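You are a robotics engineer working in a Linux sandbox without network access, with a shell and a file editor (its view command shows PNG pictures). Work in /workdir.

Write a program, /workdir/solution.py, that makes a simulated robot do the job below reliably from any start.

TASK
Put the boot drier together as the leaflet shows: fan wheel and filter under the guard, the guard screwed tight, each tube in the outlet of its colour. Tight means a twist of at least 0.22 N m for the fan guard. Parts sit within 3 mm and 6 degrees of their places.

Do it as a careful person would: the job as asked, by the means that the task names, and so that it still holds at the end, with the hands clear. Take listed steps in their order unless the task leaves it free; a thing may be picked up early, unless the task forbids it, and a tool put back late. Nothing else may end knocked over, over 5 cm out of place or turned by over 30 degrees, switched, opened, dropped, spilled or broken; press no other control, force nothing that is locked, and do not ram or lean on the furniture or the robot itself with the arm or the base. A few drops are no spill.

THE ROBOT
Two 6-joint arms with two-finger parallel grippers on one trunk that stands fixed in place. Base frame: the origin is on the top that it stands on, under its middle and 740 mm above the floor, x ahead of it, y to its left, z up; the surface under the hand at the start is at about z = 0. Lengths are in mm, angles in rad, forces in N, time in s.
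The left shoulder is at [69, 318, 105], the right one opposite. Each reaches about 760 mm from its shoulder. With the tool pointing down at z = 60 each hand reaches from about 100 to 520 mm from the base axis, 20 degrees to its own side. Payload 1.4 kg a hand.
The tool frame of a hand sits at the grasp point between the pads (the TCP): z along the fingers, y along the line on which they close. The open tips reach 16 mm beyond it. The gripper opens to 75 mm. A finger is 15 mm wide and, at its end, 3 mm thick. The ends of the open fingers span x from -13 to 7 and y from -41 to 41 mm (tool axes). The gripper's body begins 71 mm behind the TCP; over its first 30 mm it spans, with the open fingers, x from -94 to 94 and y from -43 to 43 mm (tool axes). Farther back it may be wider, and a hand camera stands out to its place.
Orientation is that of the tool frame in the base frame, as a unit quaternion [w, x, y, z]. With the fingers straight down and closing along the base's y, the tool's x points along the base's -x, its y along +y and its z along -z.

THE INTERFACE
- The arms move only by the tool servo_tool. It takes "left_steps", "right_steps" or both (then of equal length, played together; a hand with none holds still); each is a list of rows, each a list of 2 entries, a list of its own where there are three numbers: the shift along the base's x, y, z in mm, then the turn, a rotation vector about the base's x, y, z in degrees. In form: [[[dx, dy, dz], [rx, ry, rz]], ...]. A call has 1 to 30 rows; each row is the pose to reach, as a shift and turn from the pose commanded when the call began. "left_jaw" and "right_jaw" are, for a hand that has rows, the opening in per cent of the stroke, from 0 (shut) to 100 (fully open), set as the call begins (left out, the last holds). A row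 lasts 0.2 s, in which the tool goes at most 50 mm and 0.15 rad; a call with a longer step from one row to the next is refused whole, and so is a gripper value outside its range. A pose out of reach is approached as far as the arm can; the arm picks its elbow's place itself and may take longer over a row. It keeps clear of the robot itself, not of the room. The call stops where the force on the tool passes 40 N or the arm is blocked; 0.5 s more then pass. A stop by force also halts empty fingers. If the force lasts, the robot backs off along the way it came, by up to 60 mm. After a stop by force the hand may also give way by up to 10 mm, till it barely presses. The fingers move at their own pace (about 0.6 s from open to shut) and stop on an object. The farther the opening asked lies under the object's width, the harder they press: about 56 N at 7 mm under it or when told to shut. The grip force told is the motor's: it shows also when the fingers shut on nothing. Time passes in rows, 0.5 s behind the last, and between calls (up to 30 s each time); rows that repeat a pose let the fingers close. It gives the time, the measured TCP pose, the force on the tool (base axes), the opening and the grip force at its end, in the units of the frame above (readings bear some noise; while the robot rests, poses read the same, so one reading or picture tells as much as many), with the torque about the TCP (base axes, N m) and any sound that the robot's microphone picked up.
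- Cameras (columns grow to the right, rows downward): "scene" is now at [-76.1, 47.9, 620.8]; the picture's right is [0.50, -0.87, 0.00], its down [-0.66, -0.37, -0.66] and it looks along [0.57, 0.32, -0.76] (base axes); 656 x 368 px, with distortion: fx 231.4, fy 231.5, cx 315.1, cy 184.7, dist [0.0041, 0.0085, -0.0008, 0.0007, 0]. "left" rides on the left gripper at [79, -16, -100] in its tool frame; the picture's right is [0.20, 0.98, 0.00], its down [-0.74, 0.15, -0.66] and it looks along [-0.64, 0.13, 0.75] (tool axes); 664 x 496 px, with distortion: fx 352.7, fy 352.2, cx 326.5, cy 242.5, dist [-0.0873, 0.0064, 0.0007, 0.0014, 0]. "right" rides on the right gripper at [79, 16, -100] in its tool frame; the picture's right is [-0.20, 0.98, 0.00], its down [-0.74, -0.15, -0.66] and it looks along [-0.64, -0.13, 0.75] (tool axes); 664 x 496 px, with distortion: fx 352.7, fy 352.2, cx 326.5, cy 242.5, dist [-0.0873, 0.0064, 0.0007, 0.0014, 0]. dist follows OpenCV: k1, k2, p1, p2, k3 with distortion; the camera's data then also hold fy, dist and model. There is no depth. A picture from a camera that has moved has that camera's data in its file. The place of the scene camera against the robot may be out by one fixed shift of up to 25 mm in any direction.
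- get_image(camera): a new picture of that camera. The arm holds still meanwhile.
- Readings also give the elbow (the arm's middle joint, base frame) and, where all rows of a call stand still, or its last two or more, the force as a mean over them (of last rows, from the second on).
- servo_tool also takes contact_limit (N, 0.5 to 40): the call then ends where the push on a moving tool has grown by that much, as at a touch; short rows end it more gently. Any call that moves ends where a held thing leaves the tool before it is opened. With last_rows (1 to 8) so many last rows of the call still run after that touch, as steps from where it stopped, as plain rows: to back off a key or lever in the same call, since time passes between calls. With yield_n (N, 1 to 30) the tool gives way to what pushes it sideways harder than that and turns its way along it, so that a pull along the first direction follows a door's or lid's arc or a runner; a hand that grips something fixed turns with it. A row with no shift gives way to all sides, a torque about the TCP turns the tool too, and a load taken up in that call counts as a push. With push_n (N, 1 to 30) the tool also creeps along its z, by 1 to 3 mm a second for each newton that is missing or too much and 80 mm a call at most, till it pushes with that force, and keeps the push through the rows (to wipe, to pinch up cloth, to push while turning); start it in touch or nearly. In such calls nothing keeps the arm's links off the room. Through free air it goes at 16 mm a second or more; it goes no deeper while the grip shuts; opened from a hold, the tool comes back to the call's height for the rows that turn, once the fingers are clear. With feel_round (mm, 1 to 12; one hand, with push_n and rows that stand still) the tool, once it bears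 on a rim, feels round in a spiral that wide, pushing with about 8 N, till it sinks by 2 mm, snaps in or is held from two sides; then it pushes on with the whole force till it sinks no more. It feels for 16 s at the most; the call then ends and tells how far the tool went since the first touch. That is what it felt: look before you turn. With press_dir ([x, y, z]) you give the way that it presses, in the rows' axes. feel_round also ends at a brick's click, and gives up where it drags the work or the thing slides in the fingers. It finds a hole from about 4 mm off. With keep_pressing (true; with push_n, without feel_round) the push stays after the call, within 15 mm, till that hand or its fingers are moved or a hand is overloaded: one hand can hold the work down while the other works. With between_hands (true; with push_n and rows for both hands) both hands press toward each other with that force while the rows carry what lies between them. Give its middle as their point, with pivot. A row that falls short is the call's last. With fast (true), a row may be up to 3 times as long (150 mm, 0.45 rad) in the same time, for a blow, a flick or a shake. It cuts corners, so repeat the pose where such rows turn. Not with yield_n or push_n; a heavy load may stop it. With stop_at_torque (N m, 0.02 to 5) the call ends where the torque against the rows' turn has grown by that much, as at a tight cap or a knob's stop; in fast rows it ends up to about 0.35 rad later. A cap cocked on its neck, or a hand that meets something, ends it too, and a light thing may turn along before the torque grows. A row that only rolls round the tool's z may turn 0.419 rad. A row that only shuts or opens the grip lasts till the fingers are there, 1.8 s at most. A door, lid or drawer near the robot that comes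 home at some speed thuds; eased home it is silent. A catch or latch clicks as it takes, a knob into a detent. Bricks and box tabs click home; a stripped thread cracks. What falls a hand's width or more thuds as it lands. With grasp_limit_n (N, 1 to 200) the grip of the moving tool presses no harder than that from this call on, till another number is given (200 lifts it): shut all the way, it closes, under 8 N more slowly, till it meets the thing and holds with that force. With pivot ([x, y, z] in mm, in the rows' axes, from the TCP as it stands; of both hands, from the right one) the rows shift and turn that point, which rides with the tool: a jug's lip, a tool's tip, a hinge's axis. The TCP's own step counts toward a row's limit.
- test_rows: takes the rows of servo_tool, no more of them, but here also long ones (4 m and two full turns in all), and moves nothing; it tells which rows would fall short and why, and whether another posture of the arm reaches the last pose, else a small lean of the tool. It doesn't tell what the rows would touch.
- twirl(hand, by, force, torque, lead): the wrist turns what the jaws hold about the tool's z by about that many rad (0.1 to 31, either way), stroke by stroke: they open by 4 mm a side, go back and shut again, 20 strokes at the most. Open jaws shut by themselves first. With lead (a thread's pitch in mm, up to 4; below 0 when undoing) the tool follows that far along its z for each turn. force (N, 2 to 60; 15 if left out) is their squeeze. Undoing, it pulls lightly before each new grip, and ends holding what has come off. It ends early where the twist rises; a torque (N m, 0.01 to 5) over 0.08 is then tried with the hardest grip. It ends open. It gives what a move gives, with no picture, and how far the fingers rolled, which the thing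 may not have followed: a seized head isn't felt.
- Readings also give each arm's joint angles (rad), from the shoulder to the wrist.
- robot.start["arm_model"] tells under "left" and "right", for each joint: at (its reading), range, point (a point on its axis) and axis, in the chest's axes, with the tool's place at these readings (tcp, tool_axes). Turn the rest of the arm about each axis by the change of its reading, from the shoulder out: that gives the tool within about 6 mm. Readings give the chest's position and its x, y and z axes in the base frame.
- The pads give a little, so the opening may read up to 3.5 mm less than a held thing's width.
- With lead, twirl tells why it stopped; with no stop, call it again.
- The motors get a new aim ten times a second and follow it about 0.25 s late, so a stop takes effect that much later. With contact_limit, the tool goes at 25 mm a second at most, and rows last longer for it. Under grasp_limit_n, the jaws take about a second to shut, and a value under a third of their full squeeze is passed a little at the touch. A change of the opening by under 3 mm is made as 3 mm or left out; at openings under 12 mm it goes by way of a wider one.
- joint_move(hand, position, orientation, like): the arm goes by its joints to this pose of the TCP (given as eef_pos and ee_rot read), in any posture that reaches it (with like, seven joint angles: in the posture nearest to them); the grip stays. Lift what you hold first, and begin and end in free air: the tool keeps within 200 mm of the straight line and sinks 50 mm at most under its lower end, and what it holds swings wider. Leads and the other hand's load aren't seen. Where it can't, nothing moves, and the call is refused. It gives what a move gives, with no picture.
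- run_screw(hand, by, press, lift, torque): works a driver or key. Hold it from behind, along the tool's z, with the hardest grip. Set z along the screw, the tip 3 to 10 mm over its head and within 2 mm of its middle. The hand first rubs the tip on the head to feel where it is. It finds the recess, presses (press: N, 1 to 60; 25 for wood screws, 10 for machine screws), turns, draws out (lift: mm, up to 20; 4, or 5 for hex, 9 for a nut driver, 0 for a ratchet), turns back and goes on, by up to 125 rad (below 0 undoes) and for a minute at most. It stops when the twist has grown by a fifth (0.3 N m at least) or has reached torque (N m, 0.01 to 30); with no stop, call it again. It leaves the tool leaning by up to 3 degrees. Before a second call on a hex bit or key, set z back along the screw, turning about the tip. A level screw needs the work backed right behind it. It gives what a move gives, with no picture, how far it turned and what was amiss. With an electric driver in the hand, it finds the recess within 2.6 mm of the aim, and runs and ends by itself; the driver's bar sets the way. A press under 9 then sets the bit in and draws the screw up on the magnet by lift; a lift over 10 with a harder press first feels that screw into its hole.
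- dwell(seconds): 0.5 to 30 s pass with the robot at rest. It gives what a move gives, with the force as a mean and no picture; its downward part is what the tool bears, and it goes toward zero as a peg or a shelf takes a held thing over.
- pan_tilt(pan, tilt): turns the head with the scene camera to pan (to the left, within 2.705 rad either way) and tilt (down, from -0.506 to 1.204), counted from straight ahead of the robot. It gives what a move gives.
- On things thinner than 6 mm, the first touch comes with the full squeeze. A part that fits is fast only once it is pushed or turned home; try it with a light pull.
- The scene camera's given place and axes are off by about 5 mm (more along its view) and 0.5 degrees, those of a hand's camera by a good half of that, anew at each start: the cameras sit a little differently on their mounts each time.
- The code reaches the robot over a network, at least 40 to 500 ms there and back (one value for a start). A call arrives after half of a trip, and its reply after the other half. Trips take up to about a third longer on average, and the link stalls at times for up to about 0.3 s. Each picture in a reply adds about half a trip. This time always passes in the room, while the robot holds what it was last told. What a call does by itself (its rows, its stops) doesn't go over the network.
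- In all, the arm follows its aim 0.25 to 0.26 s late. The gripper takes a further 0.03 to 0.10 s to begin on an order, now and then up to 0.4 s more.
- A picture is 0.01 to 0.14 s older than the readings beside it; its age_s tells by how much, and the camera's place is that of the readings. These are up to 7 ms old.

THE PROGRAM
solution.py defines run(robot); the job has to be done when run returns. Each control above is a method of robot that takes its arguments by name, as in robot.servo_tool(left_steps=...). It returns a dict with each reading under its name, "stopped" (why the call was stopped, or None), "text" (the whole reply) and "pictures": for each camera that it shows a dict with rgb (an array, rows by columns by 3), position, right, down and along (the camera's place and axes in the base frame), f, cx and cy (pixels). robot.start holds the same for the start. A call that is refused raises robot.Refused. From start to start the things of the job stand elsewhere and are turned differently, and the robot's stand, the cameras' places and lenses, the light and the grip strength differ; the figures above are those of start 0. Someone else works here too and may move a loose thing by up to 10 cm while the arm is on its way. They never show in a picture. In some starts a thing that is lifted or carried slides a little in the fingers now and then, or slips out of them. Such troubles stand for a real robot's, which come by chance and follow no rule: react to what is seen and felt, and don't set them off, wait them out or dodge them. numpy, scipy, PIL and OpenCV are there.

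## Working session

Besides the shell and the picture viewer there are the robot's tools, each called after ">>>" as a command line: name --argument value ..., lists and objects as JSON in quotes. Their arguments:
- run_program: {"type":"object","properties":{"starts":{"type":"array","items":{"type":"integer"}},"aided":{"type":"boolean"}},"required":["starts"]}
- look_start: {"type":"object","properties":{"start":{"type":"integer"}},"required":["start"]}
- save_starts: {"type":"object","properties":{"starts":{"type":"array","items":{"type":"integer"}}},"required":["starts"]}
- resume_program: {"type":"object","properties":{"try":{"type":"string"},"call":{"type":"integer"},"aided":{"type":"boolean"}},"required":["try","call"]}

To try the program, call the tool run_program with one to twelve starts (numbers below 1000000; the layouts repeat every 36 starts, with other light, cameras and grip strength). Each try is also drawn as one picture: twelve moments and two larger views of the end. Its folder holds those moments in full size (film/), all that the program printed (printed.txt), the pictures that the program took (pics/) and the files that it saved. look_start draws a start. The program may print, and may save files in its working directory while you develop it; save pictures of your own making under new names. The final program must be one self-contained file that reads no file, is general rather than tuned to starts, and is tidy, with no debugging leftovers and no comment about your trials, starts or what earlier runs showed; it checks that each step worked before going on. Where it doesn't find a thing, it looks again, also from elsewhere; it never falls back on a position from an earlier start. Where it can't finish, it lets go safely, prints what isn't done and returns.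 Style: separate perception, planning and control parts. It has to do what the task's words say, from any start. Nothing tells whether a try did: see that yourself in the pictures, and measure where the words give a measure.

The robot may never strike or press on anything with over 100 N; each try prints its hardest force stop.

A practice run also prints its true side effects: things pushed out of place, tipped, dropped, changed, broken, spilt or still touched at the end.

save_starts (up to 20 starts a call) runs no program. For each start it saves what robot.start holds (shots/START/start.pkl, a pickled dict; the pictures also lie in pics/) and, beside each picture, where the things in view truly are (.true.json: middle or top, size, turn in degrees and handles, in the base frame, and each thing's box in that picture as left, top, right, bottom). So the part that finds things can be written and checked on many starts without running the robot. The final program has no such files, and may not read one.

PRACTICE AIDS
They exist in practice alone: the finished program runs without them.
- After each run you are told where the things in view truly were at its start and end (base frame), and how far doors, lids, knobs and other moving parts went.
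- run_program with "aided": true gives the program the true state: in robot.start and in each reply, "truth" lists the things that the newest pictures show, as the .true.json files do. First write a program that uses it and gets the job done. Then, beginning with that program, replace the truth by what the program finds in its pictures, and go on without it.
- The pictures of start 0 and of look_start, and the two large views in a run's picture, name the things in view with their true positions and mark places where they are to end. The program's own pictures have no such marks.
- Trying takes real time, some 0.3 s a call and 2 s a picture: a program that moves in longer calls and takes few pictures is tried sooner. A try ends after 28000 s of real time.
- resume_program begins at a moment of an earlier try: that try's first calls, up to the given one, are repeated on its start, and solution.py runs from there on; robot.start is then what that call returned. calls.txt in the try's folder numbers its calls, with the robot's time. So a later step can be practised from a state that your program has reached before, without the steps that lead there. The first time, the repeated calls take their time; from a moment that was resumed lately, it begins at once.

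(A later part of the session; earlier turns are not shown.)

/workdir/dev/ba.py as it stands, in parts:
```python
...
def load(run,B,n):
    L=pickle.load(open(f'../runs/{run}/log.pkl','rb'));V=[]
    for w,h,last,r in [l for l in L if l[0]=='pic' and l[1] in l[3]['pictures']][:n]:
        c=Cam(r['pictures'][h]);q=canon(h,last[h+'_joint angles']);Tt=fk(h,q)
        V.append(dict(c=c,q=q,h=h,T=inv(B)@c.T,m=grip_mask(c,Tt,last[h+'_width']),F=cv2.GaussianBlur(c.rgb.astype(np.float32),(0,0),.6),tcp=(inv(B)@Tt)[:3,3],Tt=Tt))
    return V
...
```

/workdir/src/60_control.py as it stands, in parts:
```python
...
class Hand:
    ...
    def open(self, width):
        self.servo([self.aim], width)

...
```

View /workdir/runs/018_start27/film.png

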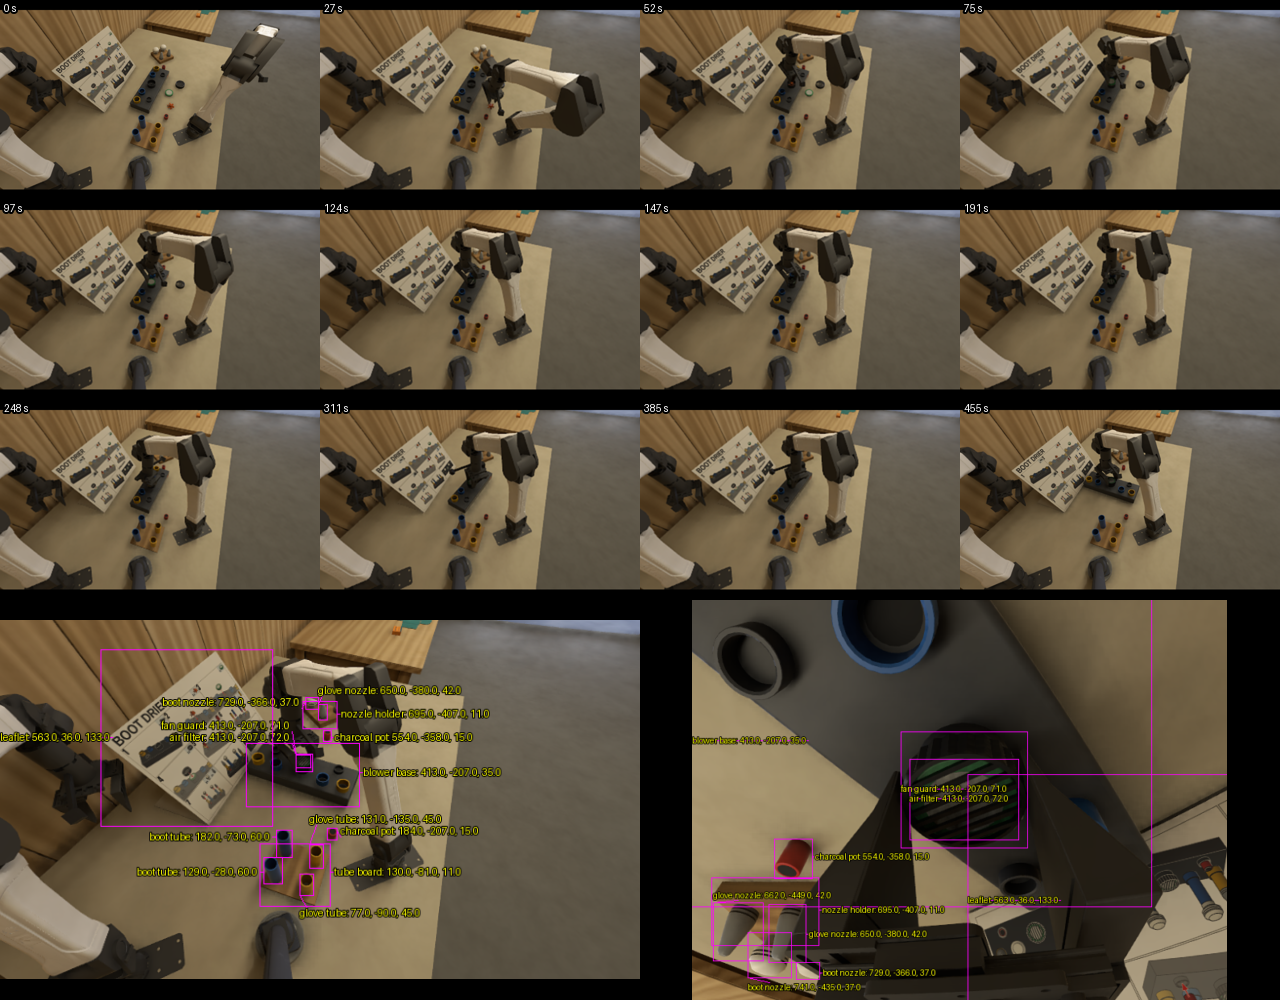

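```bash
cd /workdir && python - <<'E'
import pickle,numpy as np
np.set_printoptions(suppress=True,linewidth=200,precision=3)
L=pickle.load(open('runs/018_start0/log.pkl','rb'))
for n in range(100,120):
    nm,kw,r=L[n]
    print(n,np.array(kw['left_steps'][-1]).ravel(),np.array(r['left_joint angles']),r['left_torque'])
print(L[110][2]['text'])
print(L[0][2]['arm_model']['left'])
E
```

```text
100 [-0.183 -0.088 -0.07   0.113 -0.018 -3.307] [0.077 0.431 0.    1.471 1.203 1.585 1.281] [0.07, 0.32, 0.03]
101 [  -5.606    0.678   -6.443    3.031   -0.473 -115.34 ] [ 0.239  0.529  0.     1.33   1.25   1.564 -0.562] [0.46, -0.49, 0.07]
102 [  0.993   2.256   0.192   1.25   -0.574 -74.707] [ 0.26   0.36   0.     1.574  1.183  1.546 -1.693] [-0.47, -1.04, 1.22]
103 [ 2.426  0.214  6.088 -0.112 -1.09   6.539] [ 0.262  0.361  0.     1.571  1.183  1.552 -1.682] [-0.45, -0.54, 0.29]
104 [-0.012 -0.004 -0.005 -0.008  0.003  0.217] [ 0.262  0.36   0.     1.573  1.183  1.55  -1.682] [-0.43, -0.55, 0.38]
105 [ 0.022  0.007  0.009  0.014 -0.005 -0.384] [ 0.262  0.361  0.     1.573  1.183  1.55  -1.682] [-0.42, -0.47, 0.4]
106 [-2.395 -0.181 -6.439  0.146  1.081 -7.723] [ 0.262  0.367  0.     1.562  1.19   1.553 -1.669] [-0.34, -0.54, -0.08]
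107 [ 1.416 -7.484  2.326 -0.194 -0.221 -3.862] [ 0.264  0.367  0.     1.562  1.19   1.552 -1.674] [-0.47, -0.49, 0.41]
108 [ 0.039  0.013  0.016  0.024 -0.008 -0.695] [ 0.264  0.367  0.     1.562  1.19   1.552 -1.674] [-0.37, -0.25, 0.55]
109 [ 0.016  0.005  0.007  0.01  -0.003 -0.286] [ 0.264  0.367  0.     1.562  1.19   1.552 -1.674] [-0.47, -0.45, 0.45]
110 [-2.385 -0.182 -6.067  0.144  1.079 -7.723] [ 0.26   0.36   0.     1.574  1.185  1.55  -1.696] [0.17, -0.16, 1.72]
111 [ 2.408  0.19   6.079 -0.134 -1.084  7.315] [ 0.262  0.358  0.     1.574  1.182  1.555 -1.691] [-0.4, -0.55, 0.43]
112 [ 0.008  0.003  0.003  0.005 -0.002 -0.137] [ 0.262  0.36   0.     1.574  1.183  1.553 -1.691] [-0.42, -0.71, 0.43]
113 [ 0.016  0.005  0.007  0.01  -0.003 -0.282] [ 0.262  0.36   0.     1.574  1.183  1.553 -1.691] [-0.37, -0.56, 0.52]
114 [-2.402 -0.176 -6.083  0.147  1.083 -7.723] [ 0.26   0.356  0.     1.58   1.182  1.55  -1.709] [0.11, -0.21, 1.73]
115 [ 2.426  0.183  6.088 -0.137 -1.088  7.315] [ 0.262  0.358  0.     1.576  1.183  1.553 -1.702] [-0.32, -0.71, 0.45]
116 [ 0.002  0.001  0.001  0.001 -0.    -0.036] [ 0.262  0.358  0.     1.576  1.183  1.553 -1.703] [-0.49, -0.38, 0.47]
117 [ 0.016  0.005  0.007  0.01  -0.004 -0.288] [ 0.262  0.358  0.     1.576  1.183  1.553 -1.703] [-0.43, -0.46, 0.54]
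118 [-1.859  7.037 -2.884  0.091  0.063  4.435] [ 0.26   0.36   0.     1.574  1.183  1.555 -1.698] [-0.51, -0.52, -0.07]
119 [0. 0. 0. 0. 0. 0.] [ 0.26   0.36   0.     1.574  1.183  1.555 -1.696] [0.01, 0.03, 0.02]
t: 224.3
left_eef_pos: [432.5, 242.2, 80.2]
left_ee_rot: [0.016, 0.829, 0.559, -0.001]
left_contact_force: [1.5, -2.0, 2.6]
left_torque: [0.17, -0.16, 1.72]
left_width: 57.2
left_grip_force: 54.1
left_joint angles: [0.26, 0.36, 0.0, 1.574, 1.185, 1.55, -1.696]
left_elbow: [169.1, 271.1, 352.0]
right_eef_pos: [394.2, -296.4, 121.2]
right_ee_rot: [-0.024, 0.0, 1.0, 0.002]
right_contact_force: [0.2, -1.5, -0.3]
right_torque: [0.01, 0.01, -0.06]
right_width: 74.9
right_grip_force: 0.0
right_joint angles: [0.007, 0.464, 0.0, 1.276, 1.45, 1.567, 0.009]
right_elbow: [198.1, -298.8, 341.0]
left joints allow a turn about the tool's z of: [0.175, -4.014]
chest position: [-0.1, -0.1, 105.0]
chest axes: [[1.0, 0.0, 0.0], [0.0, 1.0, 0.0], [0.0, 0.0, 1.0]]
head pan, tilt: [0.518, 0.857]
{'at': [-1.08542, 0.37123, 0.0, 1.41791, 1.34129, 1.58266, -1.0828], 'range': [[-2.58309, 3.01942], [-1.53589, 2.05949], [0.0, 0.0], [0.03491, 3.05433], [-1.53589, 1.53589], [0.03491, 3.10669], [-2.05949, 2.05949]], 'point': [[60.0, 300.0, -40.9], [69.4, 317.7, 0.0], [69.4, 317.7, 0.0], [114.0, 402.4, 246.0], [231.7, 625.5, 251.5], [250.5, 661.1, 178.0], [231.8, 626.7, 142.3]], 'axis': [[0.0, 0.0, -1.0], [-0.8845, 0.4665, 0.0], [0.0, 0.0, 0.0], [-0.8845, 0.4665, 0.0], [-0.8845, 0.4665, 0.0], [0.4665, 0.8845, 0.0111], [0.0053, -0.0153, 0.9999]], 'slides': [False, False, False, False, False, False, False], 'tcp': [187.1, 628.6, 11.5], 'tool_axes': [[-1.0, -0.0027, 0.0053], [-0.0027, 0.9999, 0.0153], [-0.0053, 0.0153, -0.9999]]}
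```

```bash
cd /workdir && ls runs/018_start0/film runs/018_start4/film; cat dev/x2.py; cat mont.py
```

```text
runs/018_start0/film:
00_0s.png
01_23s.png
02_43s.png
03_62s.png
04_80s.png
05_98s.png
06_110s.png
07_135s.png
08_179s.png
09_215s.png
10_253s.png
11_282s.png

runs/018_start4/film:
00_0s.png
01_11s.png
02_26s.png
03_42s.png
04_62s.png
05_88s.png
06_106s.png
07_137s.png
08_168s.png
09_208s.png
10_261s.png
11_292s.png
def run(robot):
    out=[]
    for name,b in(('left',20),('left',-70),('right',30)):
        h=Hand(robot,ArmModel(name,pose()))
        for z,tilt,spin in itertools.product((25,60),(-15,0,15,30),(-90,-45,0,45,90)):
            if (b!=20 and (z>25 or abs(spin)==45)): continue
            R=rot_z(spin*DEG)@tool_rotation(b*DEG,tilt*DEG)
            Ts=[pose(R,arm_foot(name)*[1,1,0]+compass(np.array(b*DEG))*r+UP*z) for r in range(290,80,-7)]
            steps=[difference(T,h.aim) for T in Ts]
            try: r=robot.test_rows(**{name+'_steps':[[s[:3].tolist(),(s[3:]/DEG).tolist()] for s in steps]})
            except robot.Refused as e: print(e);continue
            out.append((name,b,z,tilt,spin,Ts,{k:v for k,v in r.items() if k!='pictures'}))
    _pickle.dump(out,open('probe.pkl','wb'));print(out[12][1:5],out[12][-1])
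import sys,cv2,numpy as np
# mont.py out cols scale rot180 files...
out,cols,sc,rot=sys.argv[1],int(sys.argv[2]),float(sys.argv[3]),int(sys.argv[4])
ims=[]
for f in sys.argv[5:]:
    im=cv2.imread(f)
    if rot and im.shape[0]>400: im=im[::-1,::-1]
    c=np.zeros((496,664,3),np.uint8); c[:min(496,im.shape[0]),:min(664,im.shape[1])]=im[:496,:664]
    c=cv2.resize(c,None,fx=sc,fy=sc,interpolation=cv2.INTER_CUBIC if sc>1 else cv2.INTER_AREA)
    cv2.putText(c,f.split('/')[-1][:-4],(4,14),0,0.5,(0,255,0),1)
    ims.append(c)
while len(ims)%cols: ims.append(ims[0]*0)
cv2.imwrite(out,np.vstack([np.hstack(ims[i:i+cols]) for i in range(0,len(ims),cols)]))
```

View /workdir/runs/018_start0/film.png

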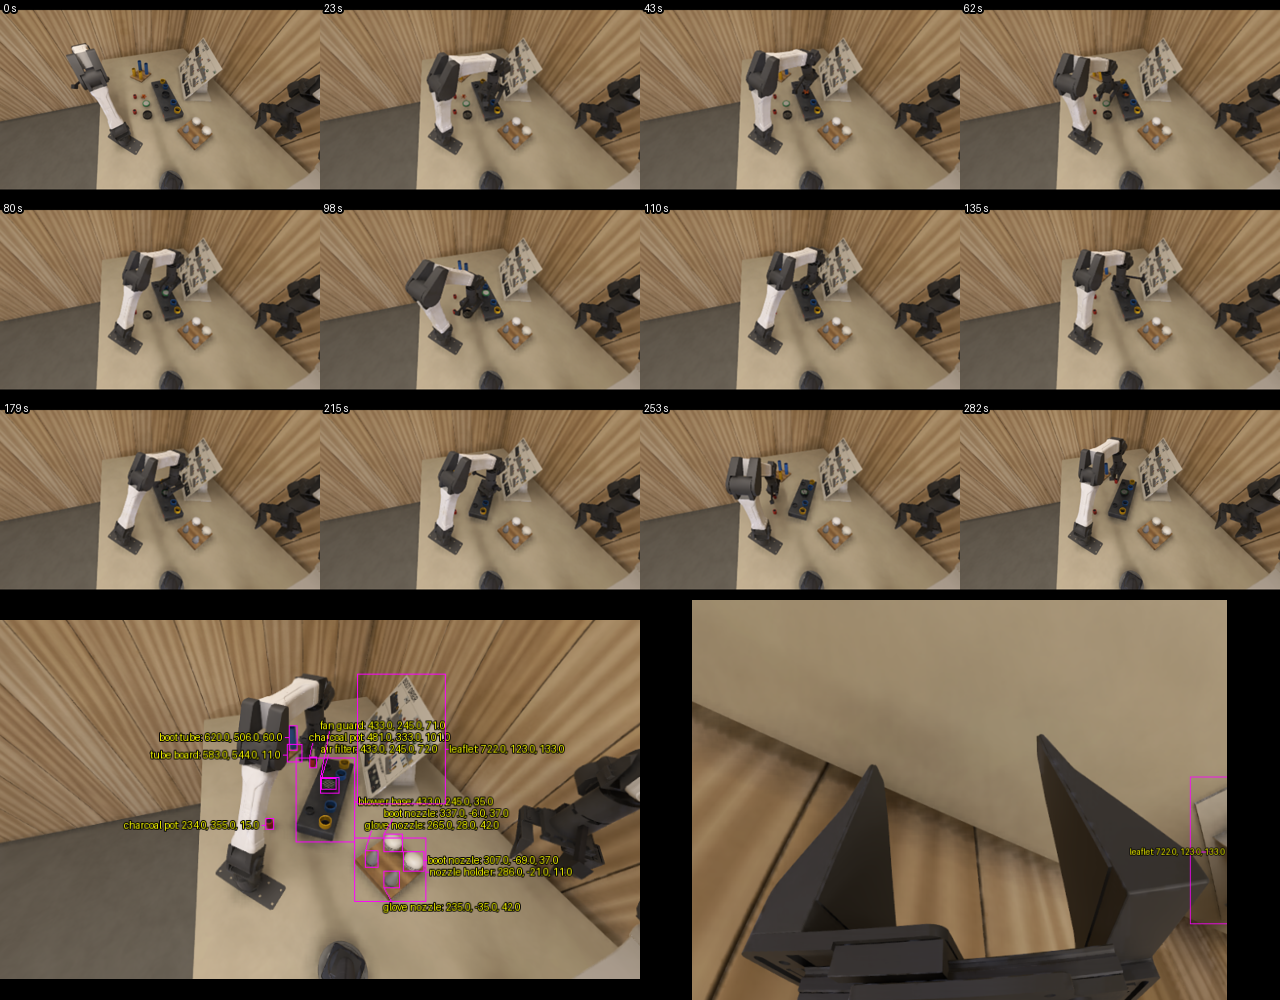

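```bash
cd /workdir && python - <<'E'
import pickle,numpy as np,glob
for d in sorted(glob.glob('runs/01[2-7]*')):
    try: L=pickle.load(open(d+'/log.pkl','rb'))
    except Exception as e: continue
    n=sum('truth' in r for _,_,r in L); print(d,len(L),n)
L=pickle.load(open('runs/012_start0/log.pkl','rb'))
for k in (0,60,61):
    print(L[k][0],[t['name'] for t in L[k][2].get('truth',[])])
print(L[60][2]['truth'][:4])
E
grep -n -A28 "== glove tube" runs/018_start13/notes.txt | cut -c1-220
```

```text
runs/012_start0 380 380
runs/013_start0 54 54
runs/014_start0 20 20
runs/015_start0 52 52
runs/016_start0 112 0
runs/017_start0 65 0
start ['fan wheel', 'air filter', 'charcoal pot', 'charcoal pot', 'glove tube', 'glove nozzle', 'boot tube', 'boot nozzle', 'boot tube', 'boot nozzle', 'glove tube', 'glove nozzle', 'fan guard', 'nozzle holder', 'tube board']
servo_tool ['fan wheel', 'air filter', 'charcoal pot', 'charcoal pot', 'glove tube', 'glove nozzle', 'boot tube', 'boot nozzle', 'boot tube', 'boot nozzle', 'glove tube', 'glove nozzle', 'fan guard', 'blower base', 'nozzle holder', 'leaflet']
servo_tool ['fan wheel', 'air filter', 'charcoal pot', 'charcoal pot', 'glove tube', 'glove nozzle', 'boot tube', 'boot nozzle', 'boot tube', 'boot nozzle', 'glove tube', 'glove nozzle', 'fan guard', 'blower base', 'nozzle holder', 'leaflet']
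[{'name': 'fan wheel', 'centre': [431.0, 233.0, 55.0], 'size': [43.0, 42.0, 20.0], 'yaw': -152.0, 'tilt': 0, 'foot_top_z': [45.0, 65.0]}, {'name': 'air filter', 'centre': [431.0, 234.0, 83.0], 'size': [52.0, 52.0, 12.0], 'yaw': -134.0, 'tilt': 1, 'foot_top_z': [77.0, 90.0]}, {'name': 'charcoal pot', 'centre': [343.0, 433.0, 15.0], 'size': [24.0, 24.0, 30.0], 'yaw': -97.0, 'tilt': 0, 'foot_top_z': [0.0, 30.0]}, {'name': 'charcoal pot', 'centre': [234.0, 355.0, 15.0], 'size': [24.0, 24.0, 30.0], 'yaw': -172.0, 'tilt': 0, 'foot_top_z': [0.0, 30.0]}]
271:== glove tube cost 0.57 tilt 50.00 h 52.57
272-166 servo 17r [338.5 280.6  -6.4] {'left_jaw': 63.73} t 306.30 p [684.1, 412.5, 127.1] F [-3.4, -0.7, 0.1] Tz -0.01 w 48.20 g 0.00 
273-167 pic left
274-    cam [-0.8 -0.5 -0.4] [-0.1 -0.1 -0.2] gltu:1.8[ 1.   2.1 -0.1] gltu:1.5[1.5 1.4 0. ] botu:1.7[ 1.5  2.4 -0.1] botu:1.6[1.8 1.7 0. ]
275-168 servo 1r [  7.7   4.5 -10.2]  t 307.70 p [691.7, 418.2, 116.1] F [-4.4, -1.2, -0.7] Tz -0.06 w 48.20 g 0.10 
276-169 servo 2r [ 14.3   4.  -23.3] {'contact_limit': 20} t 309.50 p [705.4, 421.8, 93.0] F [-4.7, -1.5, -0.2] Tz -0.03 w 48.20 g 0.20 
277-170 pic left
278-    cam [-0.9 -0.2 -0.8] [-0.  -0.2 -0.1] gltu:1.5 botu:1.7 botu:1.6
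279-171 servo 1r [1.6 0.6 0.5]  t 310.90 p [707.9, 422.4, 95.1] F [-2.7, -1.1, -0.7] Tz -0.03 w 48.20 g 0.10 
280-172 servo 1r [-0.3  1.3 -1.7]  t 311.80 p [708.0, 424.0, 95.1] F [6.6, -0.2, 1.2] Tz -0.02 w 48.20 g 0.10 
281-173 servo 1r [-0.4  0.3 -1.7]  t 312.90 p [707.1, 424.4, 90.6] F [10.4, 1.0, 0.6] Tz 0.00 w 48.20 g 0.00 
282-174 servo 1r [0.3 0.  1.3]  t 313.90 p [706.4, 424.5, 89.2] F [-2.4, -0.5, -1.1] Tz 0.03 w 48.20 g 0.00 
283-175 servo 1r [0. 0. 0.] {'grasp_limit_n': 40, 'left_jaw': 0.0} t 315.40 p [708.1, 425.4, 93.0] F [4.1, 0.2, 1.8] Tz 0.03 w 28.70 g 37.50 
284-176 servo 5r [ 0.7 -0.5 26.5]  t 317.40 p [707.0, 424.8, 115.3] F [10.8, 1.8, 1.6] Tz 0.00 w 28.70 g 37.50 
285-177 pic left
286-    slack 1 [0.99, 1.0]
287-    held True [-2.2 -0.1  1.7] [-1.7 -2.8 -1. ]
288-    cam [-1.3  0.5 -1. ] [0.1 0.1 0.1] botu:1.7 botu:1.8
289-178 servo 16r [-120.  -146.9   36. ]  t 322.00 p [587.6, 279.9, 148.1] F [3.0, 0.9, 2.1] Tz -0.03 w 28.70 g 36.80 
290-179 pic left
291-    slack 1 [0.97, 1.0]
292-    held True [-0.  -0.1 -0. ] [ 1.7 -0.1  0.9]
293-    cam [ 0.1 -0.  -0.1] [ 0.2 -0.1  0.1] blba:0.0 gltu:1.7
294-!! MISHAP the blower base is not where it was
295-180 servo 1r [-0.2  0.9 -3.4]  t 323.40 p [586.2, 280.9, 146.7] F [-0.8, 0.0, -0.1] Tz -0.01 w 28.70 g 37.40 
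296-181 servo 4r [-1.4  1.1 23.5]  t 324.90 p [585.1, 281.3, 170.4] F [-4.0, 0.8, -2.4] Tz -0.01 w 28.70 g 37.10 
297-182 servo 3r [  0.5  -4.1 -19.7]  t 326.40 p [585.9, 280.0, 148.6] F [-4.0, 0.5, -1.0] Tz -0.05 w 28.70 g 37.80 
298-183 pic left
299-    slack 1 [0.98, 1.0]
```

```bash
cd /workdir && python dev/replay.py 018_start13 167 170 177 179 notes | tail -3
```

```text
    cam [ 0.1 -0.  -0.1] [ 0.2 -0.1  0.1] blba:0.0 gltu:1.7
!! MISHAP the blower base is not where it was
cpu 26.21
```

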